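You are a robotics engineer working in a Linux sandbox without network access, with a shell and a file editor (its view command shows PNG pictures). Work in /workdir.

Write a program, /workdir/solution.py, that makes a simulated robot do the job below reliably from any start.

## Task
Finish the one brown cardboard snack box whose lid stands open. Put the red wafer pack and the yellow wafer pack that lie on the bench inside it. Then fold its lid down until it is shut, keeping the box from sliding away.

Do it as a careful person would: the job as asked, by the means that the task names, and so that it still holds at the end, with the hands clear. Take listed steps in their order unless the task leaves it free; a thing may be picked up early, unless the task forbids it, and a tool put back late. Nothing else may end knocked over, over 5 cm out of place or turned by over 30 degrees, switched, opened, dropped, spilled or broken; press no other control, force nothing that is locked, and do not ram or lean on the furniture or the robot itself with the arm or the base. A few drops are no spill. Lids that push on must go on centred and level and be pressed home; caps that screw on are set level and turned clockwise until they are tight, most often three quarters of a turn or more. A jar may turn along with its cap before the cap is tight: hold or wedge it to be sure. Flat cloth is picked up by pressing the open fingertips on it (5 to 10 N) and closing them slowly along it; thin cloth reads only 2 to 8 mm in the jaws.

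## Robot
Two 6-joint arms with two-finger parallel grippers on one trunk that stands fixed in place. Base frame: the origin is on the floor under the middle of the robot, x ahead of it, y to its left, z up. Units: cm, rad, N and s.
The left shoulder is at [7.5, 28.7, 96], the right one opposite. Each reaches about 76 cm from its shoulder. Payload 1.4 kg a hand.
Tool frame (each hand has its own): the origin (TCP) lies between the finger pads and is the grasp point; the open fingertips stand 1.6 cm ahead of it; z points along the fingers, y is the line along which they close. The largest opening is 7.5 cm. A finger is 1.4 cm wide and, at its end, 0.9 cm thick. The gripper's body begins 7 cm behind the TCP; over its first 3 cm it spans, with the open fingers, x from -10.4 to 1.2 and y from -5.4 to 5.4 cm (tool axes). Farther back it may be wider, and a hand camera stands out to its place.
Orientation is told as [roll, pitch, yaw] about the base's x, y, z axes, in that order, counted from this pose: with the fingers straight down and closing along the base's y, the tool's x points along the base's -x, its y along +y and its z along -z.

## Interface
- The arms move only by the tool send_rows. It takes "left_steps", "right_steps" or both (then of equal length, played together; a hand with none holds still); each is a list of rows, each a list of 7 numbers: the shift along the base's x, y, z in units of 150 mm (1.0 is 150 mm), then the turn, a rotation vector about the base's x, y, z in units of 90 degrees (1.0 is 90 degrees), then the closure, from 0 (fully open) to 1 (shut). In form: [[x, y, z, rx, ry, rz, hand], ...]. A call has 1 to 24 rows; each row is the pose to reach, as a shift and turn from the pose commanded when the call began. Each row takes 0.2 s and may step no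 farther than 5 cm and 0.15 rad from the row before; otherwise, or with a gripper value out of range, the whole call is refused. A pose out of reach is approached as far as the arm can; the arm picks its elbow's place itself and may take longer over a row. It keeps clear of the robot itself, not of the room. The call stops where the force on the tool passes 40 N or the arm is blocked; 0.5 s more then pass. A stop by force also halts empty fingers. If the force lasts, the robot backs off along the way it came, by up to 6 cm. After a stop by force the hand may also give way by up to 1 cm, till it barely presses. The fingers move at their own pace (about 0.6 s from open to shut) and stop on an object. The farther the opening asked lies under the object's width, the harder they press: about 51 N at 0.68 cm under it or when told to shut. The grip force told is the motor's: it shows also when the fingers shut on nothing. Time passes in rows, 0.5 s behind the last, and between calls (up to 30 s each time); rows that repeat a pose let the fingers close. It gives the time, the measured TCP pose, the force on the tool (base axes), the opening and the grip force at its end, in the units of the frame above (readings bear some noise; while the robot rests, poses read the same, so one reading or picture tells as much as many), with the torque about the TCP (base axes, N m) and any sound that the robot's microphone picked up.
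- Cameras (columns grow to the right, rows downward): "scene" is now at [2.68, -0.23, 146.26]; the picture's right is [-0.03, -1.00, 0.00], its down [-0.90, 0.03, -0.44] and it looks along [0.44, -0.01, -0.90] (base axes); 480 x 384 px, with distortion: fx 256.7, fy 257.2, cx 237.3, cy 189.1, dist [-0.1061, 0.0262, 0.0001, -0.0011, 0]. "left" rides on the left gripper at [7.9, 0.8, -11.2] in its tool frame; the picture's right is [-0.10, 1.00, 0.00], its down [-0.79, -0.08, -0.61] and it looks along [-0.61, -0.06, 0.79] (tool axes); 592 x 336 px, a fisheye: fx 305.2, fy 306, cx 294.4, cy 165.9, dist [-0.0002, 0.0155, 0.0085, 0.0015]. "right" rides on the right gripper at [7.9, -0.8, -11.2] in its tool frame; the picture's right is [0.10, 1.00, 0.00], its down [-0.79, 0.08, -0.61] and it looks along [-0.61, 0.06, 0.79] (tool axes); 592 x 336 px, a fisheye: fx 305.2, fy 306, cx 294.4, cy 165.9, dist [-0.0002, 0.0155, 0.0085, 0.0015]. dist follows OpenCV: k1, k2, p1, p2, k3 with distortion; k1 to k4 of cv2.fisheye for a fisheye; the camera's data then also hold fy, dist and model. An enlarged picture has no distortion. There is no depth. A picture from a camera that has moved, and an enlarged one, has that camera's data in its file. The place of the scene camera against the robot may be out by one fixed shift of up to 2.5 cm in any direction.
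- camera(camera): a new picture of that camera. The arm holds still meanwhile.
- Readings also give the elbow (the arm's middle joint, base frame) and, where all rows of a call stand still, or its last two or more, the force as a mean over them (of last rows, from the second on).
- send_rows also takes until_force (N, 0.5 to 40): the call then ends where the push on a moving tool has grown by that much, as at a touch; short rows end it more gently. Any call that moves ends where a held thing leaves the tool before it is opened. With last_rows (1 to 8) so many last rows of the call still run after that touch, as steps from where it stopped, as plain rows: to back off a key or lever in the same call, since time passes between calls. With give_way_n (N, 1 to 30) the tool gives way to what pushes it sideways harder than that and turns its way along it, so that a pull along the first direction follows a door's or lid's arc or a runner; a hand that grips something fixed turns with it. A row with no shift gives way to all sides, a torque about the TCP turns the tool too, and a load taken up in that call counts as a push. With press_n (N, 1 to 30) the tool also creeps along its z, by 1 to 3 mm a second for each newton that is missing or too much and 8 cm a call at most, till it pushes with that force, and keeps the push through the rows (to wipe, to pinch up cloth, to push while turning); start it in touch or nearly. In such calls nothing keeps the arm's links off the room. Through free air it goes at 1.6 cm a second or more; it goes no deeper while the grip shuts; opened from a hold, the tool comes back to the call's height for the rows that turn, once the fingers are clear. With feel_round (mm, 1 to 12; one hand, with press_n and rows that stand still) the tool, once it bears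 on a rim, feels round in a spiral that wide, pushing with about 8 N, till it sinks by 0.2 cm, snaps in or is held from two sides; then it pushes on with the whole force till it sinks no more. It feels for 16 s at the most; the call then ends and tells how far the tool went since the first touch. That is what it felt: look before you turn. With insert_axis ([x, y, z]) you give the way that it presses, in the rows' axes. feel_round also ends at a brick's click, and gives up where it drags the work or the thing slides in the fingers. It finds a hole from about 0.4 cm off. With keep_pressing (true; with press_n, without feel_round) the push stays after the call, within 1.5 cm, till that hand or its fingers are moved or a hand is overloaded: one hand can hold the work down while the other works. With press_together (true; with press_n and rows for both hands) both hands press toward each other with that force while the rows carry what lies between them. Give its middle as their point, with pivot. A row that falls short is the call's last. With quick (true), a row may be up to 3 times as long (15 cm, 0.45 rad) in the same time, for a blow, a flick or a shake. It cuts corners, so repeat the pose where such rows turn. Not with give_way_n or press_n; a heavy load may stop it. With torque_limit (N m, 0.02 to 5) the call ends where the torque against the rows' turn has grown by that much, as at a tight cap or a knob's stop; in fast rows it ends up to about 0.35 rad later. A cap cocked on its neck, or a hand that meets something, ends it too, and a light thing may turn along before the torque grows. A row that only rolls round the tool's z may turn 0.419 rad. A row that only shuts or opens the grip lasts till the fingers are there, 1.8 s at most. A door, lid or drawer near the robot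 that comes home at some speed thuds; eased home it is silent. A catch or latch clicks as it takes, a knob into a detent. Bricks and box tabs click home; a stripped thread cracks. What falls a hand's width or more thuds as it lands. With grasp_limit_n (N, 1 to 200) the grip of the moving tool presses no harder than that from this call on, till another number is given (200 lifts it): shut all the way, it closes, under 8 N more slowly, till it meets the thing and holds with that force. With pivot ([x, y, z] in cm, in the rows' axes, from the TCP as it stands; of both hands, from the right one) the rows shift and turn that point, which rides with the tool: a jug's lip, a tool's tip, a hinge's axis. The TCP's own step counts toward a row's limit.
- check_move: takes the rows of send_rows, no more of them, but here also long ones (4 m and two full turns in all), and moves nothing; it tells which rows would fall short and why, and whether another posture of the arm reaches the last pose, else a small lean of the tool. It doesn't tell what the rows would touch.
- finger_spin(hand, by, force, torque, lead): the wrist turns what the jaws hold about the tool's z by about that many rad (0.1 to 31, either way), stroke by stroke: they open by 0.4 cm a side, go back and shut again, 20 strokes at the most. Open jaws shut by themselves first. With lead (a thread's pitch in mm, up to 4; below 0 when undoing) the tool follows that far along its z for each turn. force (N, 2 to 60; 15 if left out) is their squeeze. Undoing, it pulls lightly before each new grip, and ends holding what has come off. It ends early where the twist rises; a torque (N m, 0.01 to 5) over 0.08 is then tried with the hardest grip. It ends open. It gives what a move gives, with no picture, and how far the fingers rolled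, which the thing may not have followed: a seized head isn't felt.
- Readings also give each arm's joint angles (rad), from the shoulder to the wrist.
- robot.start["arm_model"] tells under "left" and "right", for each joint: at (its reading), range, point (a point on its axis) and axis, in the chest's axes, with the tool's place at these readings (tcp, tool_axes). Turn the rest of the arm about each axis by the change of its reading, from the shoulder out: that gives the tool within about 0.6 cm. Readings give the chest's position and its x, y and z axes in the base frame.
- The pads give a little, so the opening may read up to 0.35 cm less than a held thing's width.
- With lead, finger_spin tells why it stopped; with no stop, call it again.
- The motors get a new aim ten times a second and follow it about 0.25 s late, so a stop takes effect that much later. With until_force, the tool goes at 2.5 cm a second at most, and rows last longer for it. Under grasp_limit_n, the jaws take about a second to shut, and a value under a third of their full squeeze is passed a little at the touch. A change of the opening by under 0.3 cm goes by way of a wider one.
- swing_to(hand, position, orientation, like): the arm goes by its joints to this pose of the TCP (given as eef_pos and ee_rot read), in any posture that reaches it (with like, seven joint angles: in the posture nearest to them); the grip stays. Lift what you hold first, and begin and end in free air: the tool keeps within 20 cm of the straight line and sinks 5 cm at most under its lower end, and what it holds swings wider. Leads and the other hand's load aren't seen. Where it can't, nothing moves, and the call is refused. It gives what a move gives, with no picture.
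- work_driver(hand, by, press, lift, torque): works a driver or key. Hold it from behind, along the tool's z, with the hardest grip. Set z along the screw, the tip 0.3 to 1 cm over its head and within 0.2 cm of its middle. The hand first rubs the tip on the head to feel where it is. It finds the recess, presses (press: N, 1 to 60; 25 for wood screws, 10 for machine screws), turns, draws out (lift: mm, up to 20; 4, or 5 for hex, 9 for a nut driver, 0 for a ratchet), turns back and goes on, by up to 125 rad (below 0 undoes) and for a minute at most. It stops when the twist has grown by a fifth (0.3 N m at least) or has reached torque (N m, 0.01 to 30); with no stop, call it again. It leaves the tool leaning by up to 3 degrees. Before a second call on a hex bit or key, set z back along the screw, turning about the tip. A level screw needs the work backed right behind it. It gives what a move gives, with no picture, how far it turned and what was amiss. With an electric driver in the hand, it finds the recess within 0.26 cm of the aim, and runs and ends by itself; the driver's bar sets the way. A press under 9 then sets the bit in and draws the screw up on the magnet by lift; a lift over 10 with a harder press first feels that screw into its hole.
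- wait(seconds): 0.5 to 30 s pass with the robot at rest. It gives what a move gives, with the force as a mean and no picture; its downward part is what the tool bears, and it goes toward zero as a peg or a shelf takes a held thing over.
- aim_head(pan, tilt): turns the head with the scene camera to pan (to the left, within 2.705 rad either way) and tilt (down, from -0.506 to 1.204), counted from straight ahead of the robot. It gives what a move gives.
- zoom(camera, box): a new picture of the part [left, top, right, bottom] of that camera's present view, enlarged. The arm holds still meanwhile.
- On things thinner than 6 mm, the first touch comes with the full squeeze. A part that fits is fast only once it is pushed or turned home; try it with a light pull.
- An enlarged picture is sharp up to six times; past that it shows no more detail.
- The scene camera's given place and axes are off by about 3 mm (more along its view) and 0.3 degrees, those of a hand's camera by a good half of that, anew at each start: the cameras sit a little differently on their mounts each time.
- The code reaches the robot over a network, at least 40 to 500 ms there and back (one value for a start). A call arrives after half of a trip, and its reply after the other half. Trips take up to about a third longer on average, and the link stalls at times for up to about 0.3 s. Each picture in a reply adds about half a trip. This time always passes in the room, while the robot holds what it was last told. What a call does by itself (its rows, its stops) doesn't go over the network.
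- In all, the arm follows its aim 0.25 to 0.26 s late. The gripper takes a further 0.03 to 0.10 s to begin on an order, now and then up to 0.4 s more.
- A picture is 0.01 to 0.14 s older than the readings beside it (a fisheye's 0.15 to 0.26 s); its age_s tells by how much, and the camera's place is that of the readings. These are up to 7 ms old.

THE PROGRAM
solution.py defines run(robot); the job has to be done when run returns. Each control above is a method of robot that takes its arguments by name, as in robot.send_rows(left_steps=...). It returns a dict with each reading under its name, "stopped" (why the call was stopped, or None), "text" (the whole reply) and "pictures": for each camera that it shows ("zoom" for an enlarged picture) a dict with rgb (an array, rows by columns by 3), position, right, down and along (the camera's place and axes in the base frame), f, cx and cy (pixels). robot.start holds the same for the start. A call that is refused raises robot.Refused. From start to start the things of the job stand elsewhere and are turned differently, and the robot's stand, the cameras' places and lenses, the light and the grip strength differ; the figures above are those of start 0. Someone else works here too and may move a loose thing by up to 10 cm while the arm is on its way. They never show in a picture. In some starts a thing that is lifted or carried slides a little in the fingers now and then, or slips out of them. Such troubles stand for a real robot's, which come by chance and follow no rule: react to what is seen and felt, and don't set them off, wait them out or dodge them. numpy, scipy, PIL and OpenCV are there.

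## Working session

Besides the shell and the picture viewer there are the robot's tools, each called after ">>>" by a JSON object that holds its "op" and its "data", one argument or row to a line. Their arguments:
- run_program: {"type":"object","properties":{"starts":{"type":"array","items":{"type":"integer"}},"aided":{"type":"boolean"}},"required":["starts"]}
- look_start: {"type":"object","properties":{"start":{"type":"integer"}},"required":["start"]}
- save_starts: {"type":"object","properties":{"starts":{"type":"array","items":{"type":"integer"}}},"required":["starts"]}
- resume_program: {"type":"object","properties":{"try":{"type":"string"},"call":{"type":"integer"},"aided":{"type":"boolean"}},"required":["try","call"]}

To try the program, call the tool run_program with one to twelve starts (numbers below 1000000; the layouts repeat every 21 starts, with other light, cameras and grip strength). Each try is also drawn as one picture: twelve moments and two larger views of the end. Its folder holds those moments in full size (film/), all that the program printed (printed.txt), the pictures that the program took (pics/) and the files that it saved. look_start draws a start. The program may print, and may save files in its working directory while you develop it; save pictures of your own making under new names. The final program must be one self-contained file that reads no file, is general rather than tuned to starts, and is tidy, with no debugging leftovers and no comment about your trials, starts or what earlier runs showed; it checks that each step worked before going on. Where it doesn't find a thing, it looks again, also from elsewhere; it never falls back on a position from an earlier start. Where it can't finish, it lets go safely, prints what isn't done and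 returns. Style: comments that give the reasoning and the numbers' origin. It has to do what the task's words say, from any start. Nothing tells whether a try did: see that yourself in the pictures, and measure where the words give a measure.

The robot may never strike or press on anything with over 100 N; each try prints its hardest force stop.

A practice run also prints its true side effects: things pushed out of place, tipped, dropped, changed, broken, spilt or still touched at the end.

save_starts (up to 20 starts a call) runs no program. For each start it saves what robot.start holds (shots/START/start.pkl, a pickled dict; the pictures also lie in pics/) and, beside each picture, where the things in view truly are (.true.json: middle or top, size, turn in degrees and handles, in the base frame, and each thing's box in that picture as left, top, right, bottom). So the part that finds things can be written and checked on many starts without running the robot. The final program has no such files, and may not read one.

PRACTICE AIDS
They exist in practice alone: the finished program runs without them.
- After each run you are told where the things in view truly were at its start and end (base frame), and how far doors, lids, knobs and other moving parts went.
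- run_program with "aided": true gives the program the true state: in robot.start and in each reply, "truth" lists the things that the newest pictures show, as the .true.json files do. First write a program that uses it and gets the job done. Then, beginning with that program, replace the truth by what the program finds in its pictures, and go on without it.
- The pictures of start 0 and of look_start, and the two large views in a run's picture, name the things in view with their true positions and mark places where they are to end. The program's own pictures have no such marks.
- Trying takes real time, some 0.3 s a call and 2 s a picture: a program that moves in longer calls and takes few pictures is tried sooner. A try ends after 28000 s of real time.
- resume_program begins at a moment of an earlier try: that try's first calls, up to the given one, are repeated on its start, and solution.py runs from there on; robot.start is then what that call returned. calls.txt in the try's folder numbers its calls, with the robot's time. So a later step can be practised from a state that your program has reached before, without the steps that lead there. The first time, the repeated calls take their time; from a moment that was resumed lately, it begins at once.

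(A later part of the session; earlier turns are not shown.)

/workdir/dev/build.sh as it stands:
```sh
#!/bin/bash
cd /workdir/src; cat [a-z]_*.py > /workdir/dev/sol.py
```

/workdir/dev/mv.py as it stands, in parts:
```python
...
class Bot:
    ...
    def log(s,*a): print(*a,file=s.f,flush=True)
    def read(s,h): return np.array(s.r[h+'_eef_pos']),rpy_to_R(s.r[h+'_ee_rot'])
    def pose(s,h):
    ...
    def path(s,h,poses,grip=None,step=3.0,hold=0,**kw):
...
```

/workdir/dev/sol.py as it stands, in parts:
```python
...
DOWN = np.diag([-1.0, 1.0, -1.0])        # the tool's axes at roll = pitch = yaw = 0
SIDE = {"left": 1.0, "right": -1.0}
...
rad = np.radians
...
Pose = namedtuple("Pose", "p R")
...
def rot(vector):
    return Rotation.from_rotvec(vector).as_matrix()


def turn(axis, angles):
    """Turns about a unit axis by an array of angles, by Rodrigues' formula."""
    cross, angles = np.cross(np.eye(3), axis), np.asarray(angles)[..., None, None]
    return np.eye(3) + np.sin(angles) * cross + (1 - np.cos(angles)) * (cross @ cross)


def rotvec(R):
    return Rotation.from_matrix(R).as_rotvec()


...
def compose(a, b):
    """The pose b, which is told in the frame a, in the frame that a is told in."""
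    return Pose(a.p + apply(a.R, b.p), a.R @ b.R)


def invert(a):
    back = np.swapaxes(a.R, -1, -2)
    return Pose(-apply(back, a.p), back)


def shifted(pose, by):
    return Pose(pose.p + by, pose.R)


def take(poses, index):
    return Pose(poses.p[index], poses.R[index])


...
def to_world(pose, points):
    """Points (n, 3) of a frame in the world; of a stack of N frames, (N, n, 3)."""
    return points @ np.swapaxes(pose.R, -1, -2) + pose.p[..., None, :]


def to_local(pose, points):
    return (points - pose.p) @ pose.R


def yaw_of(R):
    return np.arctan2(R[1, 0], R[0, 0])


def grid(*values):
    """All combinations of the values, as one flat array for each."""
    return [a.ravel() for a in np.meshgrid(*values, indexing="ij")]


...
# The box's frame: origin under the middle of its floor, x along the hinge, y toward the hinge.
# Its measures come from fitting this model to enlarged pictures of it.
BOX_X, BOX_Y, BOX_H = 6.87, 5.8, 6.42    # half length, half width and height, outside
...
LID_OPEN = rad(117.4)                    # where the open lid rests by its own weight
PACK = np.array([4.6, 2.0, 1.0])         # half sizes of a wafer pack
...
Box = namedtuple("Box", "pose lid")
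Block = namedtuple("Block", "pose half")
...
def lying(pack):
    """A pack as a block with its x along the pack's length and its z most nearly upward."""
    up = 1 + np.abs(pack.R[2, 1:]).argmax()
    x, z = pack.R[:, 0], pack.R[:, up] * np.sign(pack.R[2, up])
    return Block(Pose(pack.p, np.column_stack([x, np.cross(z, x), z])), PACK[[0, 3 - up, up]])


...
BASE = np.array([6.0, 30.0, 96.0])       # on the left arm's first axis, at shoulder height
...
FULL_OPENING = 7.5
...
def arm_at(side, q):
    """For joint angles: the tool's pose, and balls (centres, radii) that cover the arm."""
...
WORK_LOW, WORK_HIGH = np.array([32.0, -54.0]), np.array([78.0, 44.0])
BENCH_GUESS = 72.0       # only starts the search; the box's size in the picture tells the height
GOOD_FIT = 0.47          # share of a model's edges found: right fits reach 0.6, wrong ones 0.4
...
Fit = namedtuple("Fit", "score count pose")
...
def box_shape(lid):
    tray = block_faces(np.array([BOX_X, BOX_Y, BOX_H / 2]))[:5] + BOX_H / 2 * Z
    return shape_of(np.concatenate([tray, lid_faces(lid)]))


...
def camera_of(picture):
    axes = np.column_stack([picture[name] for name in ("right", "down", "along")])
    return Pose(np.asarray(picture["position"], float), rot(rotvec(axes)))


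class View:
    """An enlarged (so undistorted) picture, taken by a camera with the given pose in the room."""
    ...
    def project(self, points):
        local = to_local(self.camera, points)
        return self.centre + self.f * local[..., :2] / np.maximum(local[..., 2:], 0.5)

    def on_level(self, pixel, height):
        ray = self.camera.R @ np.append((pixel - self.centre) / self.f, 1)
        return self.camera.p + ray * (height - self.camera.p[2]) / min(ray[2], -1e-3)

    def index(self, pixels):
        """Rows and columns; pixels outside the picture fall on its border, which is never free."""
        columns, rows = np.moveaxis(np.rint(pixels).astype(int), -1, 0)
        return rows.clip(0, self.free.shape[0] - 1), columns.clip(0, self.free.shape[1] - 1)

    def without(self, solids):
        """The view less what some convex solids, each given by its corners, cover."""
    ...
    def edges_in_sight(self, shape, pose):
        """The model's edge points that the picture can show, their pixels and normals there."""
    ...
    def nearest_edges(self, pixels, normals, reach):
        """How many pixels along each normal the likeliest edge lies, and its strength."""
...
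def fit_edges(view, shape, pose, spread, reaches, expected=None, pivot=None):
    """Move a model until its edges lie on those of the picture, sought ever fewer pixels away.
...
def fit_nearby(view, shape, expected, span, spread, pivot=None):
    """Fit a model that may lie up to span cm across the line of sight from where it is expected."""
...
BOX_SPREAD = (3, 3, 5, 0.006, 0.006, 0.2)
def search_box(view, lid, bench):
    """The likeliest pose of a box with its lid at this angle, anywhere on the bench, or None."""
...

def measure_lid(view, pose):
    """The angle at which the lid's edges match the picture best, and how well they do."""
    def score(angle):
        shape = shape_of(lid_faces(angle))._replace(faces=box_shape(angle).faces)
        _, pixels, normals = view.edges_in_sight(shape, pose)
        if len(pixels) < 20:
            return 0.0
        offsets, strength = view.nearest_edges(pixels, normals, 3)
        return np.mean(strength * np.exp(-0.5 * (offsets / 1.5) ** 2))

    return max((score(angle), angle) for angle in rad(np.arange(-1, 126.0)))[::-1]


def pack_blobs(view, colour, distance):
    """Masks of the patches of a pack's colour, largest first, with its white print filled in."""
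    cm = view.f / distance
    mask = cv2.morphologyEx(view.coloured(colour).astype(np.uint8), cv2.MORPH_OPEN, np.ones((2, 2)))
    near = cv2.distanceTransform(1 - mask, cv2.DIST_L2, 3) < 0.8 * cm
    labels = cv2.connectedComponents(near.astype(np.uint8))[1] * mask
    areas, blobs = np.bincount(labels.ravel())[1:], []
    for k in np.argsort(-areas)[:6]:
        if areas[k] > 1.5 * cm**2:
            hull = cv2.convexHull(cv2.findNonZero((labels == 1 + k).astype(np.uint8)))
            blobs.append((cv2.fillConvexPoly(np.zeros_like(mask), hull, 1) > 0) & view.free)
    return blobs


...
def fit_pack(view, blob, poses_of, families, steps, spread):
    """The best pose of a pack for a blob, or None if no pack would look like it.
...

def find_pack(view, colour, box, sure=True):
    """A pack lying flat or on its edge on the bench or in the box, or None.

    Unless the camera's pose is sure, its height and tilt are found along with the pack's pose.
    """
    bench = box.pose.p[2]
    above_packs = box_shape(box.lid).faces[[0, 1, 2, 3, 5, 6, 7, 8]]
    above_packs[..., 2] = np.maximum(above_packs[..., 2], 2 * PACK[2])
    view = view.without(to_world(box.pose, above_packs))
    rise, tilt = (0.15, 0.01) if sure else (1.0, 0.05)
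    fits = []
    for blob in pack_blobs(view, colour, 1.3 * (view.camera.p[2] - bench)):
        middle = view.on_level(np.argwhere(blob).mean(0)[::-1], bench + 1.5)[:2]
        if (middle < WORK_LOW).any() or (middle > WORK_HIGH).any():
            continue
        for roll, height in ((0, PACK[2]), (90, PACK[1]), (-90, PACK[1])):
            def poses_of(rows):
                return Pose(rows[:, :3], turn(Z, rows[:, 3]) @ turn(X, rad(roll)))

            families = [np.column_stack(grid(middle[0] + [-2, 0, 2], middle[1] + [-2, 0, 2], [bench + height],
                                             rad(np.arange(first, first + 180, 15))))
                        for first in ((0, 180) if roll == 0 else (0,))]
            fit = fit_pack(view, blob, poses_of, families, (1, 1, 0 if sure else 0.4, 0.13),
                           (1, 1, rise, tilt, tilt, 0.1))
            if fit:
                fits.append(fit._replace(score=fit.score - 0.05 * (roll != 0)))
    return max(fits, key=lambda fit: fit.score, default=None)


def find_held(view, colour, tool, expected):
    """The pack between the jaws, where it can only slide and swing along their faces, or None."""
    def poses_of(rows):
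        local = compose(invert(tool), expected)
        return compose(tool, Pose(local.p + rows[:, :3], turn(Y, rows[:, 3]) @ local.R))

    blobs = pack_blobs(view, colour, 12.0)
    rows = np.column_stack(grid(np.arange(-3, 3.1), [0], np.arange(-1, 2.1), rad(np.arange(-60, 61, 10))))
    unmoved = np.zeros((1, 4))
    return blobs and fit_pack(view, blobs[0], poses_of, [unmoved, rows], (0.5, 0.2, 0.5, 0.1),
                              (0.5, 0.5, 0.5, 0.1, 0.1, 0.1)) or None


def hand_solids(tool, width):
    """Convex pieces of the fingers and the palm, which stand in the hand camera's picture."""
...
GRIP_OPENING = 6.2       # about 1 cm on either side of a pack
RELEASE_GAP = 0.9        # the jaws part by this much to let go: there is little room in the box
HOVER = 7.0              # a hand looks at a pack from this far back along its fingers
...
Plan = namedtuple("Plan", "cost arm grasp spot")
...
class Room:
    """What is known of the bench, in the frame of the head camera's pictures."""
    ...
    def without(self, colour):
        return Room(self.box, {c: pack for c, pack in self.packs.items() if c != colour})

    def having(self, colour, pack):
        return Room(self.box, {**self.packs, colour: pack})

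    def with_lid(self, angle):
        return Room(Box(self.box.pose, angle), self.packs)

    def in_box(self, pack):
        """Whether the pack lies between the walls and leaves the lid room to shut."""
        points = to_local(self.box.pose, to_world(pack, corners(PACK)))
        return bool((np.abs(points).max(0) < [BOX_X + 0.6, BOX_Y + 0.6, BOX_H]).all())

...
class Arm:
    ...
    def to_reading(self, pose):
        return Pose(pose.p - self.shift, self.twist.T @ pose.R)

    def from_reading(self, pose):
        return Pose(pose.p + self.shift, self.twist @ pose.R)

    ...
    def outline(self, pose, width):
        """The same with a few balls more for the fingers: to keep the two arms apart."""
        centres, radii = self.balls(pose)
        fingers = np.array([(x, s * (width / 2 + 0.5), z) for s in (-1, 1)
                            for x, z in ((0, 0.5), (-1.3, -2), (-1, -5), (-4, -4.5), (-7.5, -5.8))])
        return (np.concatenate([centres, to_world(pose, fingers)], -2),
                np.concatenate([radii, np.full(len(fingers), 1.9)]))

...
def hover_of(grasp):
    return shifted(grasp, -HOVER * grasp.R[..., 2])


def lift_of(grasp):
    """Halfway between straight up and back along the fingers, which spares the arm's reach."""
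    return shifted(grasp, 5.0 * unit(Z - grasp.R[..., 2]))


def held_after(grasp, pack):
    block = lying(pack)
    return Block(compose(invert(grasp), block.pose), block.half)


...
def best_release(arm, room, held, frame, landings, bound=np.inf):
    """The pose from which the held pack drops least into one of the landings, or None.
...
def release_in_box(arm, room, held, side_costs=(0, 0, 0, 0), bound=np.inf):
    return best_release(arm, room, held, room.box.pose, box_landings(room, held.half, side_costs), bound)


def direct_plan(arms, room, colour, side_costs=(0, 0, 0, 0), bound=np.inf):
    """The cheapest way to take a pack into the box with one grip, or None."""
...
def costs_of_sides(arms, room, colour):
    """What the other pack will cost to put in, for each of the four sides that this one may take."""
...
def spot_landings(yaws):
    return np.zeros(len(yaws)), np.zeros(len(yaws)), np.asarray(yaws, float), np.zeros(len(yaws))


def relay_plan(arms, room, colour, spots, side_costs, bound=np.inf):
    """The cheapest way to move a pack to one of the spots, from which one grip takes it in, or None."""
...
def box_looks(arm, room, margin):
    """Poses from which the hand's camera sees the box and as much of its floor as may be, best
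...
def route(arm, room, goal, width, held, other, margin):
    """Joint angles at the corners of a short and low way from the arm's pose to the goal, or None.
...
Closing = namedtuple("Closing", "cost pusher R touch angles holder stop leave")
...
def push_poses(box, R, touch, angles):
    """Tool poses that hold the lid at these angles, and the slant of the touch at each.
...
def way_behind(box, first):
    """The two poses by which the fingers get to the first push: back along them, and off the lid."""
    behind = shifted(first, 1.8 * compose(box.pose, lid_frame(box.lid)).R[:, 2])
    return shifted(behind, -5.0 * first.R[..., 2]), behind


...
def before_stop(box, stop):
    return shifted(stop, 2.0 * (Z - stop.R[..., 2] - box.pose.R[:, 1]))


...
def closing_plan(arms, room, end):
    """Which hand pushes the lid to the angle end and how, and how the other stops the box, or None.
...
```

```bash
cd /workdir/src; python3 - <<'E'
s=open('b_vision.py').read()
a=s.index('def measure_lid'); b=s.index('def pack_blobs')
s=s[:a]+'''def measure_lid(view, pose):
    """The lid's angle at which the box's edges match best.  Each edge point counts for the angle
    if it is found and against it if not, since a shut lid's edges would match an open box's rim."""
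    def support(angle):
        _, pixels, normals = view.edges_in_sight(box_shape(angle), pose)
        offsets, strength = view.nearest_edges(pixels, normals, 3)
        return np.sum(strength * np.exp(-0.5 * (offsets / 1.8) ** 2) - 0.3)

    rough = max(rad(np.arange(0, 124, 3)), key=support)
    return max(rough + rad(np.arange(-2, 2.1, 0.5)), key=support)


'''+s[b:]
a=s.index('def find_pack'); b=s.index('def find_held')
s=s[:a]+'''def over_walls(view, box):
    """The view less what the box hides of things as low as a pack."""
    faces = box_shape(box.lid).faces[[0, 1, 2, 3, 5, 6, 7, 8]]
    faces[..., 2] = np.maximum(faces[..., 2], 2 * PACK[2])
    return view.without(to_world(box.pose, faces))


def blobs_on_bench(view, colour, bench):
    """The patches of a pack's colour that lie where things are sought, each with its place."""
    found = []
    for blob in pack_blobs(view, colour, 1.3 * (view.camera.p[2] - bench)):
        middle = view.on_level(np.argwhere(blob).mean(0)[::-1], bench + 1.5)
        if (WORK_LOW < middle[:2]).all() and (middle[:2] < WORK_HIGH).all():
            found.append((blob, middle))
    return found


def find_pack(view, colour, box, rise=0.15, tilt=0.01, heights=(0,)):
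    """The fit of a pack that lies flat or on its edge at one of some heights over the bench, or None.

    rise and tilt: how far it may seem to stray from that, by the doubt in the camera's pose.
    """
    view, bench, fits = over_walls(view, box), box.pose.p[2], []
    for (blob, middle), height in itertools.product(blobs_on_bench(view, colour, bench), heights):
        for roll, half in ((0, PACK[2]), (90, PACK[1]), (-90, PACK[1])):
            def poses_of(rows):
                return Pose(rows[:, :3], turn(Z, rows[:, 3]) @ turn(X, rad(roll)))

            families = [np.column_stack(grid(middle[0] + [-2, 0, 2], middle[1] + [-2, 0, 2], [bench + height + half],
                                             rad(np.arange(first, first + 180, 15))))
                        for first in ((0, 180) if roll == 0 else (0,))]
            fit = fit_pack(view, blob, poses_of, families, (1, 1, 0.4 * (rise > 0.3), 0.13),
                           (1, 1, rise, tilt, tilt, 0.1))
            if fit:                                     # in doubt, it lies flat on the bench
                fits.append(fit._replace(score=fit.score - 0.05 * (roll != 0) - 0.01 * height))
    return max(fits, key=lambda fit: fit.score, default=None)


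'''+s[b:]
s+='''

def bare_spots(view, box):
    """Places on the bench with 8 cm of plain grey all round: room for a pack and the fingers."""
    smooth = cv2.GaussianBlur(view.tones, (0, 0), 1.0)
    slope = np.linalg.norm(np.dstack(np.gradient(smooth, axis=(0, 1))), axis=2)
    plain = view.free & (slope < 0.02) & (np.hypot(view.redness, view.yellowness) < 0.08)
    labels = cv2.connectedComponents(plain.astype(np.uint8), connectivity=4)[1]
    angles = rad(np.arange(0, 360, 10))
    ring = np.column_stack([np.cos(angles), np.sin(angles), 0 * angles])
    around = labels[view.index(view.project(box.pose.p + 13 * ring))]
    if not around.any():
        return np.zeros((0, 3))
    bench = labels == np.bincount(around[around > 0]).argmax()      # the patch that the box is on
    x, y = grid(*[np.arange(low, high, 2.5) for low, high in zip(WORK_LOW, WORK_HIGH)])
    spots = np.column_stack([x, y, 0 * x + box.pose.p[2]])
    disc = np.concatenate([radius * ring for radius in range(9)])
    return spots[bench[view.index(view.project(spots[:, None] + disc))].all(1)]
'''
open('b_vision.py','w').write(s)
E
cat > d_job.py <<'E'


# ------------------------------------------------------------------------------- the hands

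COLOURS = ("red", "yellow")
SQUEEZE = 20.0           # N: ample for 25 g, and gentle on wafers
SHUT = rad(2.5)          # the lid's edge then stands 0.5 cm high at most
ROWS_PER_CALL = 24


class Setback(Exception):
    """A step has not worked; the job goes on from a new look at the bench."""


def difference(a, b):
    """The distance and the angle between two poses."""
    return np.linalg.norm(a.p - b.p), np.linalg.norm(rotvec(a.R @ b.R.T))


def like(pack, other):
    """A pack looks much the same turned over or end for end: the reading of it nearest to other."""
    turns = [pack.R * signs for signs in ((1, 1, 1), (-1, -1, 1), (1, -1, -1), (-1, 1, -1))]
    return Pose(pack.p, max(turns, key=lambda R: np.trace(R.T @ other.R)))


class Hand(Arm):
    """An arm that is driven and read, with its camera and what it holds."""

    def __init__(self, robot, side):
        super().__init__(side)
        self.robot = robot
        self.note(robot.start)
        self.command = self.reading
        self.lead = Pose(0 * Z, np.eye(3))      # how far the command must lead a soft arm
        self.closure = 0.0
        self.sighted = False                    # whether shift and twist have been measured
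        self.colour = self.held = self.origin = None
        picture = robot.start["pictures"][side]
        self.mount = compose(invert(self.reading), camera_of(picture))
        # This window enlarges to a square that runs from the palm to 9 degrees past the tool's z.
        rows, columns = picture["rgb"].shape[:2]
        self.window = [int(0.17 * columns), 0, int(0.83 * columns), int(0.66 * rows)]

    def note(self, reply):
        angles = reply[self.side + "_ee_rot"]
        self.reading = Pose(np.array(reply[self.side + "_eef_pos"], float),
                            Rotation.from_euler("xyz", angles).as_matrix() @ DOWN)
        self.width = reply[self.side + "_width"]

    @property
    def pose(self):
        return self.from_reading(self.reading)

    def send(self, commands, **options):
        """Play poses, told like the readings, as one row each."""
        for first in range(0, len(commands), ROWS_PER_CALL):
            part = commands[first:first + ROWS_PER_CALL]
            rows = [[*((a.p - self.command.p) / 15).tolist(),
                     *(rotvec(a.R @ self.command.R.T) / (np.pi / 2)).tolist(), self.closure] for a in part]
            reply = self.robot.send_rows(**{self.side + "_steps": rows}, **options)
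            self.note(reply)
            self.command = part[-1]
            if reply["stopped"]:
                self.command, self.lead = self.reading, Pose(0 * Z, np.eye(3))
                raise Setback(f"the {self.side} arm was stopped ({reply['stopped']})")

    def follow(self, poses, steps):
        """Go straight from pose to pose, so many cm and at most 0.1 rad a row, and come to rest."""
        commands = [self.command]
        for pose, step in zip(poses, np.broadcast_to(steps, len(poses))):
            start, aim = commands[-1], self.to_reading(pose)
            shift, swing = aim.p + self.lead.p - start.p, rotvec(self.lead.R @ aim.R @ start.R.T)
            count = 1 + int(max(np.linalg.norm(shift) / step, np.linalg.norm(swing) / 0.1))
            commands += [Pose(start.p + t * shift, rot(t * swing) @ start.R)
                         for t in np.arange(1, count + 1) / count]
        self.send(commands[1:] + commands[-1:])

    def settle(self, pose, step=1.2):
        """Go to a pose, and make up for sag and friction until the reading is within 2 mm of it."""
        self.follow([pose], step)
        for _ in range(3):
            distance, angle = difference(pose, self.pose)
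            if distance < 0.2 and angle < 0.025:
                break
            # A lead of 2 cm presses with 12 N; what needs more is in the way.
            lead = self.lead.p + 0.8 * (pose.p - self.pose.p)
            self.lead = Pose(lead / max(1, np.linalg.norm(lead) / 2),
                             rot(0.6 * rotvec(pose.R @ self.pose.R.T).clip(-0.05, 0.05)) @ self.lead.R)
            self.follow([pose], step)

    def sweep(self, corners):
        """Turn the joints evenly from corner to corner, more slowly with a load."""
        step, poses = 3.2 if self.held is None else 2.4, []
        for a, b in zip(corners, corners[1:]):
            fine = arm_at(self.side, np.linspace(a, b, 9))[0]
            length = np.linalg.norm(np.diff(fine.p, axis=0), axis=1).sum()
            count = int(np.ceil(max(length / step, np.abs(b - a).max() / 0.09) - 0.01))
            if count:
                way = self.from_reading(arm_at(self.side, np.linspace(a, b, count + 1)[1:])[0])
                poses += [take(way, k) for k in (*range(count), -1)]     # a pause keeps the corner
        self.lead = Pose(0 * Z, np.eye(3))
        if poses:
            self.follow(poses, 4.5)

    def open_to(self, width):
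        self.closure = float(np.clip(1 - width / FULL_OPENING, 0, 1))

    def work_jaws(self, width):
        """Under a limit the jaws take a second; the rows last longer than that."""
        self.open_to(width)
        self.send([self.command] * 6, grasp_limit_n=SQUEEZE)

    def holds(self):
        """The pads give 0.35 cm; shut on nothing, they read next to nothing."""
        return self.held is not None and abs(self.width - 2 * self.held.half[1]) < 0.7

    def look(self):
        """A view from the hand's camera, less the hand itself.  The picture also renews the reading."""
        picture = self.robot.zoom(camera=self.side, box=self.window)["pictures"]["zoom"]
        self.reading = compose(camera_of(picture), invert(self.mount))
        return View(picture, compose(self.pose, self.mount)).without(hand_solids(self.pose, self.width))

    def align(self, seen, known):
        """Take it for an error of the readings that a thing, known to be here, is seen there."""
        true = compose(compose(known, invert(seen)), self.pose)
        self.shift, self.twist = true.p - self.reading.p, true.R @ self.reading.R.T

    def parking(self):
        """Beside the trunk and higher than anything on the bench, out of the head camera's way."""
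        return self.from_reading(Pose(BASE * [1, SIDE[self.side], 1] + [17, 16 * SIDE[self.side], 4], DOWN))


# --------------------------------------------------------------------------------- the job


class Job:
    def __init__(self, robot):
        self.robot = robot
        self.hands = [Hand(robot, side) for side in SIDE]
        self.room = None
        self.overview = None     # the head camera's whole picture, by which enlargements are aimed
        self.stowed = {}         # packs that a hand has seen in the box, in the box's frame
        self.spots = np.zeros((0, 3))

    def other(self, hand):
        return self.hands[hand is self.hands[0]]

    # ---- seeing with the head

    def aim_head(self, pan, tilt):
        self.robot.aim_head(pan=pan, tilt=tilt)
        self.overview = self.robot.camera(camera="scene")["pictures"]["scene"]

    def behind_arms(self, view, hands):
        """The view less the arms, drawn 1.5 cm thicker than they are, and their loads."""
        angles = rad(np.arange(0, 360, 30))
        circle = np.column_stack([np.cos(angles), np.sin(angles)]) @ view.camera.R[:, :2].T
        solids = [centre + (radius + 1.5) * circle
                  for hand in hands for centre, radius in zip(*hand.outline(hand.pose, hand.width))
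                  if to_local(view.camera, centre)[2] > radius]
        solids += [to_world(compose(hand.pose, hand.held.pose), corners(hand.held.half + 0.7))
                   for hand in hands if hand.held]
        return view.without(solids)

    def head_view(self, points):
        """An enlargement that holds the points; it gains nothing past six times."""
        whole = View(self.overview, camera_of(self.overview))
        size, pixels = np.array(whole.free.shape[::-1]), whole.project(points)
        half = size / 2 * np.clip(1.1 * (np.ptp(pixels, axis=0) / size).max(), 1 / 6, 1)
        middle = np.clip((pixels.min(0) + pixels.max(0)) / 2, half, size - half)
        window = [int(value) for value in (*(middle - half), *(middle + half))]
        picture = self.robot.zoom(camera="scene", box=window)["pictures"]["zoom"]
        return self.behind_arms(View(picture, camera_of(picture)), self.hands)

    def bench_view(self):
        bench = self.room.bench if self.room else BENCH_GUESS
        return self.head_view(np.column_stack(grid(*zip(WORK_LOW, WORK_HIGH), (bench, bench + 10))))

    def box_view(self, box):
        """Takes in the lid both as it is thought to stand and fully open."""
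        points = np.concatenate([box_shape(angle).faces.reshape(-1, 3) for angle in (box.lid, LID_OPEN)])
        return self.head_view(to_world(box.pose, 1.1 * points))

    def measure_box(self, box):
        """The box and its lid's angle from an enlargement, if it stands within 2 cm of box."""
        view = self.box_view(box)
        spread = BOX_SPREAD if self.room is None else (3, 3, 0.05, *BOX_SPREAD[3:])
        fit = fit_nearby(view, box_shape(box.lid), box.pose, 2.0, spread)
        if fit.count < 100:
            return None
        for _ in range(2):
            lid = measure_lid(view, fit.pose)
            fit = fit_edges(view, box_shape(lid), fit.pose, spread, (5, 3, 2, 2), box.pose)
        if fit.score < GOOD_FIT:
            return None
        place = np.append(fit.pose.p[:2], self.room.bench if self.room else fit.pose.p[2])
        return Box(Pose(place, turn(Z, yaw_of(fit.pose.R))), lid)

    def find_box(self):
        """Look for the box where it was, then on the whole bench.  Tells whether it was found."""
        box = self.room and self.measure_box(self.room.box)
        if not box:
            view = self.bench_view()
            tries = ([(lid, self.room.bench) for lid in (self.room.box.lid, LID_OPEN, rad(90))] if self.room
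                     else [(LID_OPEN, BENCH_GUESS + more) for more in (0, -7, 7)])
            for lid, bench in dict.fromkeys(tries):
                guess = search_box(view, lid, bench)
                box = guess and self.measure_box(Box(guess.pose, lid))
                if box:
                    break
        if box:
            self.room = Room(box, self.room.packs if self.room else {})
            for colour, pack in self.stowed.items():
                self.room = self.room.having(colour, compose(box.pose, pack))
        return bool(box)

    def watch_box(self):
        """Make sure, as far as the arms let the head see it, that the box has not been moved."""
        box = self.room.box
        fit = fit_edges(self.box_view(box), box_shape(box.lid), box.pose, (1, 1, 0.05, *BOX_SPREAD[3:]), (6, 4, 2, 2))
        distance, angle = difference(fit.pose, box.pose)
        if fit.count > 120 and (fit.score < GOOD_FIT - 0.05 or distance > 0.8 or angle > 0.08):
            raise Setback("the box is not where it was")

    def survey(self):
        """Clear the view and find the box and the packs anew."""
        if self.room and any(difference(hand.pose, hand.parking())[0] > 5 for hand in self.hands):
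            self.find_box()                             # the way out has to go round it
        for hand in self.hands:
            if hand.held and not hand.holds():
                hand.colour = hand.held = None
            if not hand.held:
                self.park(hand)
        # The head moves the camera a little as it turns, and so shows the bench from elsewhere.
        for pan, tilt in ((0.0, 0.95), (0.3, 0.8), (-0.3, 1.1)):
            if pan or not self.overview or abs(self.overview["along"][1]) > 0.1:
                self.aim_head(pan, tilt)
            if self.find_box():
                break
            for hand in self.hands:
                if hand.held:
                    self.travel(hand, shifted(lift_of(hand.origin[1]), 8 * Z))
        else:
            raise Setback("the box cannot be found")
        if self.room.box.lid > rad(60):
            self.find_packs()

    def find_packs(self):
        box, view, packs = self.room.box, self.bench_view(), {}
        self.spots = bare_spots(view, box)
        for colour in COLOURS:
            if any(hand.colour == colour for hand in self.hands):
                continue
            fits = [find_pack(self.head_view(middle + corners(np.array([7, 7, 2]))), colour, box)
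                    for _, middle in blobs_on_bench(over_walls(view, box), colour, self.room.bench)
                    if not (colour in self.stowed and np.linalg.norm(middle - box.pose.p) < 9)]
            fit = max(filter(None, fits), key=lambda fit: fit.score, default=None)
            if fit:
                packs[colour] = fit.pose
                self.stowed.pop(colour, None)
            elif colour in self.stowed:
                packs[colour] = compose(box.pose, self.stowed[colour])
        self.room = Room(box, packs)

    # ---- moving about, and seeing with the hands

    def travel(self, hand, goal, margin=3.0):
        other = self.other(hand)
        width = max(hand.width, FULL_OPENING * (1 - hand.closure))
        corners = route(hand, self.room, goal, width, hand.held, other.outline(other.pose, other.width),
                        margin if hand.sighted else margin + 3)
        if corners is None:
            raise Setback(f"the {hand.side} arm has no free way")
        hand.sweep(corners)

    def park(self, hand):
        if difference(hand.pose, hand.parking())[0] > 3:
            if self.room:
                self.travel(hand, hand.parking(), 4.0)
            else:                                       # the hands begin well above the bench
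                hand.follow([hand.parking()], 3.2)

    def sight_box(self, hand, view):
        """Measure the hand's shift and twist against the box.  Tells whether that worked.

        At first they add up the head camera's 2.5 cm and the hand's 2 cm and 6 degrees; later only
        what a change of posture does to them.
        """
        span, shift, twist = (3.0, 0.8, 0.03) if hand.sighted else (6.5, 2.5, 0.07)
        box, view = self.room.box, self.behind_arms(view, [self.other(hand)])
        loads = [compose(hand.pose, hand.held.pose)] if hand.held else []
        view = view.without([to_world(pack, corners(PACK + 0.2)) for pack in loads])
        fit = fit_nearby(view, box_shape(box.lid), box.pose, span, (shift,) * 3 + (twist,) * 3, hand.pose.p)
        if fit.count < 60 or fit.score < GOOD_FIT:
            return False
        hand.align(fit.pose, box.pose)
        hand.sighted = True
        return True

    def visit_box(self, hand, colours=()):
        """Look at the box from above, from up to three places, until it and these packs are seen."""
        hand.open_to(FULL_OPENING)
        missing = set(colours)
        for pose in box_looks(hand, self.room, 3.5 if hand.sighted else 6.5):
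            self.travel(hand, pose)
            view = hand.look()
            self.watch_box()
            if not self.sight_box(hand, view):
                hand.sighted = False
                if not self.sight_box(hand, view):
                    continue
            view.camera = compose(hand.pose, hand.mount)
            for colour in sorted(missing):
                # In the box a pack may lie on the other or lean against it.
                fit = find_pack(view, colour, self.room.box, 0.3, 0.1, (0, 2 * PACK[2]))
                if fit:
                    missing.remove(colour)
                    self.room = self.room.having(colour, fit.pose)
                    self.stowed.pop(colour, None)
                    if self.room.in_box(fit.pose):
                        self.stowed[colour] = compose(invert(self.room.box.pose), fit.pose)
            if not missing:
                return True
        return False

    def sight_pack(self, hand, colour):
        """Measure the pack with the hand's camera; returns how it has moved, as a pose.

        Up to 1.2 cm and 6 degrees the readings are taken to be off, beyond that the pack.
        """
        known = self.room.packs[colour]
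        fit = find_pack(hand.look(), colour, self.room.box, 0.7, 0.025)
        if not fit or abs(lying(fit.pose).half[2] - lying(known).half[2]) > 0.1:
            raise Setback(f"the {colour} pack is not where it was")
        seen = like(fit.pose, known)
        shift, spin = (seen.p - known.p) * [1, 1, 0], yaw_of(seen.R @ known.R.T)
        moved = np.linalg.norm(shift) > 1.2 or abs(spin) > 0.1
        now = Pose(known.p + shift, turn(Z, spin) @ known.R) if moved else known
        hand.align(seen, now)
        self.room = self.room.having(colour, now)
        return compose(now, invert(known))

    def sight_load(self, hand, view):
        """Make sure that the pack is still held, and measure how it sits between the jaws."""
        if not hand.holds():
            raise Setback(f"the {hand.colour} pack has slipped out")
        expected = compose(hand.pose, hand.held.pose)
        if hand.held.half[1] < hand.held.half[2]:       # held by its flat faces
            expected = Pose(expected.p, expected.R @ turn(X, np.pi / 2))
        fit = find_held(view, hand.colour, hand.pose, expected)
        if fit:
            seen = like(fit.pose, expected)
            change = compose(seen, invert(expected))
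            hand.held = Block(compose(invert(hand.pose), compose(change, compose(hand.pose, hand.held.pose))),
                              hand.held.half)

    # ---- the packs

    def fetch(self, hand, colour, grasp):
        """Grip the pack, steering by the hand's camera on the way down, and lift it."""
        if not hand.sighted and not self.visit_box(hand):
            raise Setback(f"the {hand.side} hand does not see the box")
        hand.open_to(GRIP_OPENING)
        self.travel(hand, hover_of(grasp))
        self.watch_box()
        try:
            for back in (3.0, 0.0, 0.0):
                moved = self.sight_pack(hand, colour)
                distance, angle = difference(compose(moved, grasp), grasp)
                grasp = compose(moved, grasp)
                if distance + 10 * angle > 0.1:
                    raise Setback(f"the {colour} pack has been moved")
                hand.settle(shifted(grasp, -back * grasp.R[:, 2]))
            hand.work_jaws(0)
            hand.held = held_after(hand.pose, self.room.packs[colour])
            if not hand.holds():
                hand.held = None
                hand.work_jaws(GRIP_OPENING)
                raise Setback(f"the grip on the {colour} pack has failed")
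        except Setback:
            hand.follow([shifted(hand.pose, -hand.pose.R[:, 2] * max(
                0, HOVER - np.linalg.norm(hand.pose.p - grasp.p)))], 1.5)
            raise
        hand.colour, hand.origin = colour, (lying(self.room.packs[colour]), grasp)
        self.room = self.room.without(colour)
        hand.follow([shifted(grasp, 0.8 * Z), lift_of(grasp)], 1.0)
        self.sight_load(hand, hand.look())

    def let_go(self, hand, release):
        """Lower the pack from the entry, open the jaws a little and draw them out the same way."""
        hand.settle(release.entry)
        hand.settle(release.pose, 1.0)
        if not hand.holds():
            hand.follow([release.entry], 1.0)
            raise Setback(f"the {hand.colour} pack has slipped out")
        hand.work_jaws(2 * hand.held.half[1] + RELEASE_GAP)
        hand.colour = hand.held = None
        hand.follow([release.entry], 1.2)

    def put_in_box(self, hand, side_costs):
        colour, release = hand.colour, None
        for _ in range(3):
            release = release_in_box(hand, self.room, hand.held, side_costs)
            if not release:
                return False
            target = compose(release.pose, hand.held.pose)
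            self.travel(hand, release.entry)
            view = hand.look()
            self.sight_load(hand, view)
            self.watch_box()
            if not self.sight_box(hand, view):
                raise Setback(f"the {hand.side} hand does not see the box")
            # The plan stands if the pack has not slid by more than the clearance allows for.
            distance, angle = difference(compose(release.pose, hand.held.pose), target)
            if distance + PACK[0] * angle < 0.5:
                break
        else:
            raise Setback(f"the {colour} pack does not keep still in the jaws")
        self.let_go(hand, release)
        if not self.visit_box(hand, [colour, *self.stowed]) and colour not in self.stowed:
            raise Setback(f"the {colour} pack is not to be seen in the box")
        return True

    def put_on_bench(self, hand, spot):
        release = best_release(hand, self.room, hand.held, spot, spot_landings(rad([0, -15, 15])))
        if not release:
            raise Setback(f"the {hand.colour} pack cannot be put down")
        self.travel(hand, release.entry)
        self.let_go(hand, release)

    def put_back(self, hand):
        block = hand.origin[0]
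        self.put_on_bench(hand, shifted(block.pose, -block.half[2] * Z))

    def stow(self, colour):
        """One step toward having this pack in the box."""
        hand = next((hand for hand in self.hands if hand.colour == colour), None)
        if hand is None and (colour not in self.room.packs or self.room.in_box(self.room.packs[colour])):
            # The head does not see it, or only partly; the hands look into and round the box.
            for hand in self.hands:
                if self.visit_box(hand, [colour]):
                    break
                self.park(hand)
            else:
                raise Setback(f"the {colour} pack cannot be found")
            if colour in self.stowed:
                return
            self.park(hand)
            hand = None
        side_costs = costs_of_sides(self.hands, self.room, colour)
        if hand is None:
            plan = direct_plan(self.hands, self.room, colour, side_costs)
            bound = plan.cost if plan else np.inf
            plan = relay_plan(self.hands, self.room, colour, self.spots, side_costs, bound) or plan
            if not plan:
                raise Setback(f"the {colour} pack lies where no hand can grip it")
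            hand = plan.arm
            self.fetch(hand, colour, plan.grasp)
            if plan.spot:
                return self.put_on_bench(hand, plan.spot)
        if not self.put_in_box(hand, side_costs):
            self.put_back(hand)

    # ---- the lid

    def fold_lid(self):
        """One stroke: all the way if a hand can, else to where the next stroke is easy."""
        plan = closing_plan(self.hands, self.room, 0)
        if not plan and self.room.box.lid > rad(70):
            plan = closing_plan(self.hands, self.room, rad(45))
        if not plan:
            raise Setback("no hand can get behind the lid")
        pusher, holder, box = plan.pusher, plan.holder, self.room.box
        for hand in filter(None, (pusher, holder)):
            if not hand.sighted:
                if not self.visit_box(hand):
                    raise Setback(f"the {hand.side} hand does not see the box")
                self.park(hand)
            hand.open_to(0)
        if holder:
            self.approach(holder, before_stop(box, plan.stop))
            holder.settle(shifted(plan.stop, -0.8 * box.pose.R[:, 1]))
            self.sight_box(holder, holder.look())
            holder.settle(plan.stop, 0.4)
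        poses = push_poses(box, plan.R, plan.touch, plan.angles)[0]
        poses = [take(poses, k) for k in range(len(plan.angles))]
        before, behind = way_behind(box, poses[0])
        self.approach(pusher, before)
        pusher.settle(behind)
        # The last 20 degrees go slowly, so that the lid comes home without a thud.
        steps = np.where(plan.angles < rad(15), 0.35, 1.0)
        pusher.follow(poses[:plan.leave + 1], steps[:plan.leave + 1])
        self.room = self.room.with_lid(plan.angles[plan.leave])
        if holder and plan.leave + 1 < len(poses):
            holder.follow([before_stop(box, plan.stop)], 1.2)
            self.park(holder)
        # Going 0.8 cm farther than the shut lid presses its crease home with about 5 N.
        press = shifted(poses[-1], -0.8 * Z * (plan.angles[-1] == 0))
        pusher.follow(poses[plan.leave + 1:] + [press], np.append(steps[plan.leave + 1:], 0.3))
        self.room = self.room.with_lid(plan.angles[-1])
        pusher.follow(way_behind(self.room.box, poses[-1])[::-1], 1.0)
        if holder and plan.leave + 1 == len(poses):
            holder.follow([before_stop(box, plan.stop)], 1.2)

    def approach(self, hand, pose):
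        self.travel(hand, pose)
        view = hand.look()
        self.watch_box()
        self.sight_box(hand, view)
        hand.settle(pose)

    # ---- the whole

    def undone(self):
        left = [f"the {colour} pack is not in the box" for colour in COLOURS if colour not in self.stowed]
        return left + ["the lid is not shut"] * (self.room is None or self.room.box.lid > SHUT)

    def work(self):
        """Look, do the next step that is wanting, and look again, until nothing is or 16 rounds are up."""
        for _ in range(16):
            try:
                self.survey()
                if not self.undone():
                    return
                loose = [hand.colour for hand in self.hands if hand.held]
                loose += [colour for colour in COLOURS if colour not in self.stowed]
                if loose:
                    self.stow(loose[0])
                else:
                    self.fold_lid()
            except (Setback, self.robot.Refused) as trouble:
                print(f"Looking again: {trouble}.")

    def withdraw(self):
        for hand in self.hands:
            try:
                if hand.holds():
                    self.put_back(hand)
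                self.park(hand)
            except (Setback, self.robot.Refused) as trouble:
                print(f"Could not withdraw: {trouble}.")


def run(robot):
    job = Job(robot)
    job.work()
    job.withdraw()
    undone = job.undone()
    print("Not done: " + "; ".join(undone) + "." if undone else "Both packs are in the box and its lid is shut.")
E
cd ../dev; ./build.sh; cat > wrap.py <<'E'
import sys,time,traceback,pickle
import numpy as np, sol
from sol import *
np.set_printoptions(precision=2,suppress=True,linewidth=200)
F=None; DEPTH=[0]; LAST={}; NPIC=[0]
def log(*a): print('  '*DEPTH[0],*a,file=F,flush=True)
def fmt(v):
    if isinstance(v,Pose): return f"P({np.round(v.p,1)} z{np.round(v.R[:,2],2)} y{np.degrees(yaw_of(v.R)):.0f})" if v.p.ndim==1 else 'Poses'
    if isinstance(v,Fit): return f"Fit({v.score:.2f} n{v.count} {fmt(v.pose)})"
    if isinstance(v,Box): return f"Box({fmt(v.pose)} lid {np.degrees(v.lid):.1f})"
    if isinstance(v,Arm): return v.side
    if isinstance(v,Plan): return f"Plan({v.cost:.1f} {v.arm.side} {fmt(v.grasp)} {fmt(v.spot)})"
    if isinstance(v,Release): return f"Rel({v.cost:.1f} {fmt(v.pose)} {np.round(v.landing,1)})"
    if isinstance(v,Closing): return f"Closing({v.cost:.1f} {v.pusher.side} {v.R[:,2]} {v.touch} leave {np.degrees(v.angles[v.leave]):.0f} {fmt(v.stop)})"
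    if isinstance(v,(str,bool,type(None))): return str(v)
    if isinstance(v,float): return f'{v:.2f}'
    if isinstance(v,np.ndarray) and v.size<=4: return str(v)
    return ''
def truth(T):
    o=''
    for t in T:
        if t['name']=='snack box' and 'top' in t: o+=f"box {t['top']} {t['yaw']} "
        if t['name']=='lid': o+=f"lid {t['now']} "
        if t['name']=='wafer pack': o+=f"pack {t['centre']} {t['yaw']} {t.get('tilt')} "
    return o
def trace(owner,name,enter=False,after=None):
    f=getattr(owner,name)
    def g(*a,**k):
        t=time.process_time(); s=' '.join(filter(None,map(fmt,a)))
        if enter: log('>',name,s); DEPTH[0]+=1
        try: r=f(*a,**k)
        except Setback as e:
            if enter: DEPTH[0]-=1
            log('!',name,e); raise
        if enter: DEPTH[0]-=1
        if not enter or r is not None: log('<' if enter else '-',name,'' if enter else s,'->',fmt(r),after(r,*a) if after else '',f'[{time.process_time()-t:.1f}s]')
        return r
    setattr(owner,name,g)
def err(r,h,pose,*_): return f"err {h.pose.p-pose.p} {np.degrees(difference(h.pose,pose)[1]):.1f} lead {h.lead.p} w{h.width}"
for n in 'survey find_box find_packs visit_box fetch let_go put_in_box put_on_bench stow fold_lid approach watch_box sight_box sight_pack'.split(): trace(Job,n,True)
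trace(Job,'measure_box'); trace(Job,'travel',after=err); trace(Hand,'settle',after=err)
trace(Job,'sight_load',after=lambda r,j,h,v:fmt(h.held.pose)+f' w{h.width}')
trace(Hand,'work_jaws',after=lambda r,h,w:h.width)
trace(Hand,'align',after=lambda r,h,*_:f'shift {h.shift} twist {np.degrees(rotvec(h.twist))}')
for n in 'fit_nearby find_pack find_held direct_plan relay_plan closing_plan costs_of_sides search_box'.split(): trace(sol,n)
_al=Hand.align
_pb=Job.let_go
def let_go(j,h,rel):
    log('release',fmt(rel),'pack at',fmt(compose(rel.pose,h.held.pose)),'bench',round(j.room.bench,2)); return _pb(j,h,rel)
Job.let_go=let_go
class Spy:
    def __init__(s,robot): s._r=robot; s.start=robot.start; s.Refused=robot.Refused; s.n=0
    def __getattr__(s,name):
        def call(**k):
            r=getattr(s._r,name)(**k); s.n+=1
            if r.get('pictures'): log(f'pic {s.n+1:03d}',k.get('camera'))
            if 'truth' in r:
                T=truth(r['truth'])
                if T!=LAST.get('T') and (r.get('pictures') is None or k.get('camera')=='scene' or 1): log('   T',T); LAST['T']=T
            extra=[l for l in r['text'].split('\n') if l.strip() and not l.startswith(('left_','right_','time','chest','head','truth'))]
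            if name=='send_rows':
                side='left' if 'left_steps' in k else 'right'; LAST['t']=r['time']
                if r['stopped'] or any('heard' in l for l in extra): log('   !!',r['stopped'],extra,r[side+'_ft_force'])
            return r
        return call
def run(robot):
    global F
    F=open('log.txt','w'); t=time.process_time()
    try: sol.run(Spy(robot))
    except Exception: log(traceback.format_exc()); print(traceback.format_exc()[-600:])
    log('cpu',round(time.process_time()-t),'robot time',LAST.get('t'))
E
cat > ../solution.py <<'E'
import sys; sys.path.insert(0,'/workdir/dev')
from wrap import run
E
python3 -c "import wrap"; wc -l sol.py
```

```text
1659 sol.py
```

>>> {"op": "run_program", "data": {
  "starts": [3],
  "aided": true
}}

```text
start 3: the program ran to its end; ended at 9 s after 8 calls; force stops 0; side effects: none; picture: runs/009_start3/film.png
truly, at the start (base frame, cm): wafer pack middle [62.7, -29.8, 72.0], turned 32.0 degrees; snack box top [58.1, -3.6, 71.1], turned -1.0 degrees; wafer pack middle [49.5, 17.0, 72.0], turned -93.0 degrees; lid middle [58.3, 4.8, 83.8], turned to 117.4 degrees (shut 0.0, open 115.0); snack box middle [58.1, -3.6, 74.2], turned -1.0 degrees
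truly, at the end (base frame, cm): wafer pack middle [62.7, -29.8, 72.0], turned 32.0 degrees; snack box top [58.1, -3.6, 71.1], turned -1.0 degrees; wafer pack middle [49.5, 17.0, 72.0], turned -93.0 degrees; lid middle [58.3, 4.8, 83.8], turned to 117.4 degrees (shut 0.0, open 115.0)
truly, parts that move: lid turns from 0 (shut) to 115 (open) degrees: 117.4 at the start, 117.4 to 117.4 on the way, 117.4 at the end
nt call last):
  File "/workdir/dev/wrap.py", line 69, in run
    try: sol.run(Spy(robot))
         ~~~~~~~^^^^^^^^^^^^
  File "/workdir/dev/sol.py", line 1656, in run
    job.work()
    ~~~~~~~~^^
  File "/workdir/dev/sol.py", line 1633, in work
    if not self.undone():
           ~~~~~~~~~~~^^
  File "/workdir/dev/sol.py", line 1626, in undone
    return left + ["the lid is not shut"] * (self.room is None or self.room.box.lid > SHUT)
                  ~~~~~~~~~~~~~~~~~~~~~~~~^~~~~~~~~~~~~~~~~~~~~~~~~~~~~~~~~~~~~~~~~~~~~~~~~
TypeError: can't multiply sequence by non-int of type 'numpy.bool'
```

```bash
cd /workdir/src; wc -l *; sed -i 's/return left + \["the lid is not shut"\] \* (self.room is None or self.room.box.lid > SHUT)/return left if self.room and self.room.box.lid < SHUT else left + ["the lid is not shut"]/' d_job.py; ../dev/build.sh
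```

```text
  223 a_geometry.py
  399 b_vision.py
  488 c_planning.py
  549 d_job.py
 1659 total
```

>>> {"op": "run_program", "data": {
  "starts": [3],
  "aided": true
}}

```text
start 3: the program ran to its end; ended at 19 s after 9 calls; force stops 0; side effects: none; picture: runs/010_start3/film.png
truly, at the start (base frame, cm): wafer pack middle [62.7, -29.8, 72.0], turned 32.0 degrees; snack box top [58.1, -3.6, 71.1], turned -1.0 degrees; wafer pack middle [49.5, 17.0, 72.0], turned -93.0 degrees; lid middle [58.3, 4.8, 83.8], turned to 117.4 degrees (shut 0.0, open 115.0); snack box middle [58.1, -3.6, 74.2], turned -1.0 degrees
truly, at the end (base frame, cm): wafer pack middle [62.7, -29.8, 72.0], turned 32.0 degrees; snack box top [58.1, -3.6, 71.1], turned -1.0 degrees; wafer pack middle [49.5, 17.0, 72.0], turned -93.0 degrees; lid middle [58.3, 4.8, 83.8], turned to 117.4 degrees (shut 0.0, open 115.0); snack box middle [58.1, -3.6, 74.2], turned -1.0 degrees; mobile phone middle [80.3, -15.0, 71.5], turned -20.0 degrees; left front corner flap middle [90.0, -16.8, 74.2], turned to 3.6 degrees (shut 0.0, open 90.0); left front corner flap middle [90.2, -16.3, 74.0], turned to 1.1 degrees (shut 0.0, open 90.0); front wall middle [90.0, -26.3, 73.9], turned to 0.0 degrees (shut 0.0, open 90.0); front wall middle [90.0, -26.8, 74.0], turned to 0.0 degrees (shut 0.0, open 90.0)
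truly, parts that move: lid turns from 0 (shut) to 115 (open) degrees: 117.4 at the start, 117.4 to 117.4 on the way, 117.4 at the end; left front corner flap turns from 0 (shut) to 90 (open) degrees: 3.6 at the start, 3.6 to 3.6 on the way, 3.6 at the end; front wall turns from 0 (shut) to 90 (open) degrees: 0 at the start, 0 to 0 on the way, 0 at the end; left front corner flap turns from 0 (shut) to 90 (open) degrees: 3.6 at the start, 3.6 to 3.6 on the way, 3.6 at the end; left front corner flap turns from 0 (shut) to 90 (open) degrees: 1.1 at the start, 1.1 to 1.1 on the way, 1.1 at the end; front wall turns from 0 (shut) to 90 (open) degrees: 0 at the start, 0 to 0 on the way, 0 at the end; front wall turns from 0 (shut) to 90 (open) degrees: 0 at the start, 0 to 0 on the way, 0 at the end
^^^^^^^
  File "/workdir/dev/wrap.py", line 36, in g
    if not enter or r is not None: log('<' if enter else '-',name,'' if enter else s,'->',fmt(r),after(r,*a) if after else '',f'[{time.process_time()-t:.1f}s]')
                                                                                                 ~~~~~^^^^^^
  File "/workdir/dev/wrap.py", line 39, in err
    def err(r,h,pose,*_): return f"err {h.pose.p-pose.p} {np.degrees(difference(h.pose,pose)[1]):.1f} lead {h.lead.p} w{h.width}"
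                                        ^^^^^^
AttributeError: 'Job' object has no attribute 'pose'
```

```bash
cd /workdir/dev; sed -i "s/trace(Job,'travel',after=err)/trace(Job,'travel',after=lambda r,j,*a:err(r,*a))/" wrap.py
```

```text
(no output)
```

>>> {"op": "run_program", "data": {
  "starts": [3],
  "aided": true
}}

```text
start 3: the program ran to its end; ended at 461 s after 242 calls; force stops 0; side effects: none; picture: runs/011_start3/film.png
truly, at the start (base frame, cm): wafer pack middle [62.7, -29.8, 72.0], turned 32.0 degrees; snack box top [58.1, -3.6, 71.1], turned -1.0 degrees; wafer pack middle [49.5, 17.0, 72.0], turned -93.0 degrees; lid middle [58.3, 4.8, 83.8], turned to 117.4 degrees (shut 0.0, open 115.0); snack box middle [58.1, -3.6, 74.2], turned -1.0 degrees
truly, at the end (base frame, cm): wafer pack middle [60.3, -3.3, 72.1], turned 90.0 degrees; snack box top [58.1, -3.6, 71.1], turned -1.0 degrees; wafer pack middle [56.0, -5.4, 73.4], turned -2.0 degrees; lid middle [58.3, 4.8, 83.8], turned to 117.8 degrees (shut 0.0, open 115.0)
truly, parts that move: lid turns from 0 (shut) to 115 (open) degrees: 117.4 at the start, 117.4 to 117.8 on the way, 117.8 at the end; left front corner flap turns from 0 (shut) to 90 (open) degrees: 3.6 at the start, 3.6 to 3.6 on the way, 3.6 at the end; front wall turns from 0 (shut) to 90 (open) degrees: 0 at the start, 0 to 0 on the way, 0 at the end; left front corner flap tab turns from 0 (shut) to 60 (open) degrees: -0 at the start, -0 to -0 on the way, -0 at the end; left front corner flap turns from 0 (shut) to 90 (open) degrees: 3.6 at the start, 3.6 to 3.6 on the way, 3.6 at the end; left front corner flap turns from 0 (shut) to 90 (open) degrees: 1.1 at the start, 1.1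 to 1.1 on the way, 1.1 at the end; left side wall front tab turns from 0 (shut) to 60 (open) degrees: -0 at the start, -0 to -0 on the way, -0 at the end; front wall turns from 0 (shut) to 90 (open) degrees: 0 at the start, 0 to 0 on the way, 0 at the end
Looking again: the yellow pack does not keep still in the jaws.
Looking again: the red pack is not where it was.
Looking again: the red pack is not where it was.
Looking again: the red pack is not where it was.
Looking again: the red pack is not where it was.
Looking again: the red pack is not where it was.
Looking again: the red pack is not where it was.
Looking again: the red pack is not where it was.
Looking again: the red pack is not where it was.
Looking again: the red pack is not where it was.
Looking again: the red pack is not where it was.
Looking again: the red pack is not where it was.
Looking again: the red pack is not where it was.
Looking again: the red pack is not where it was.
Not done: the red pack is not in the box; the lid is not shut.
```

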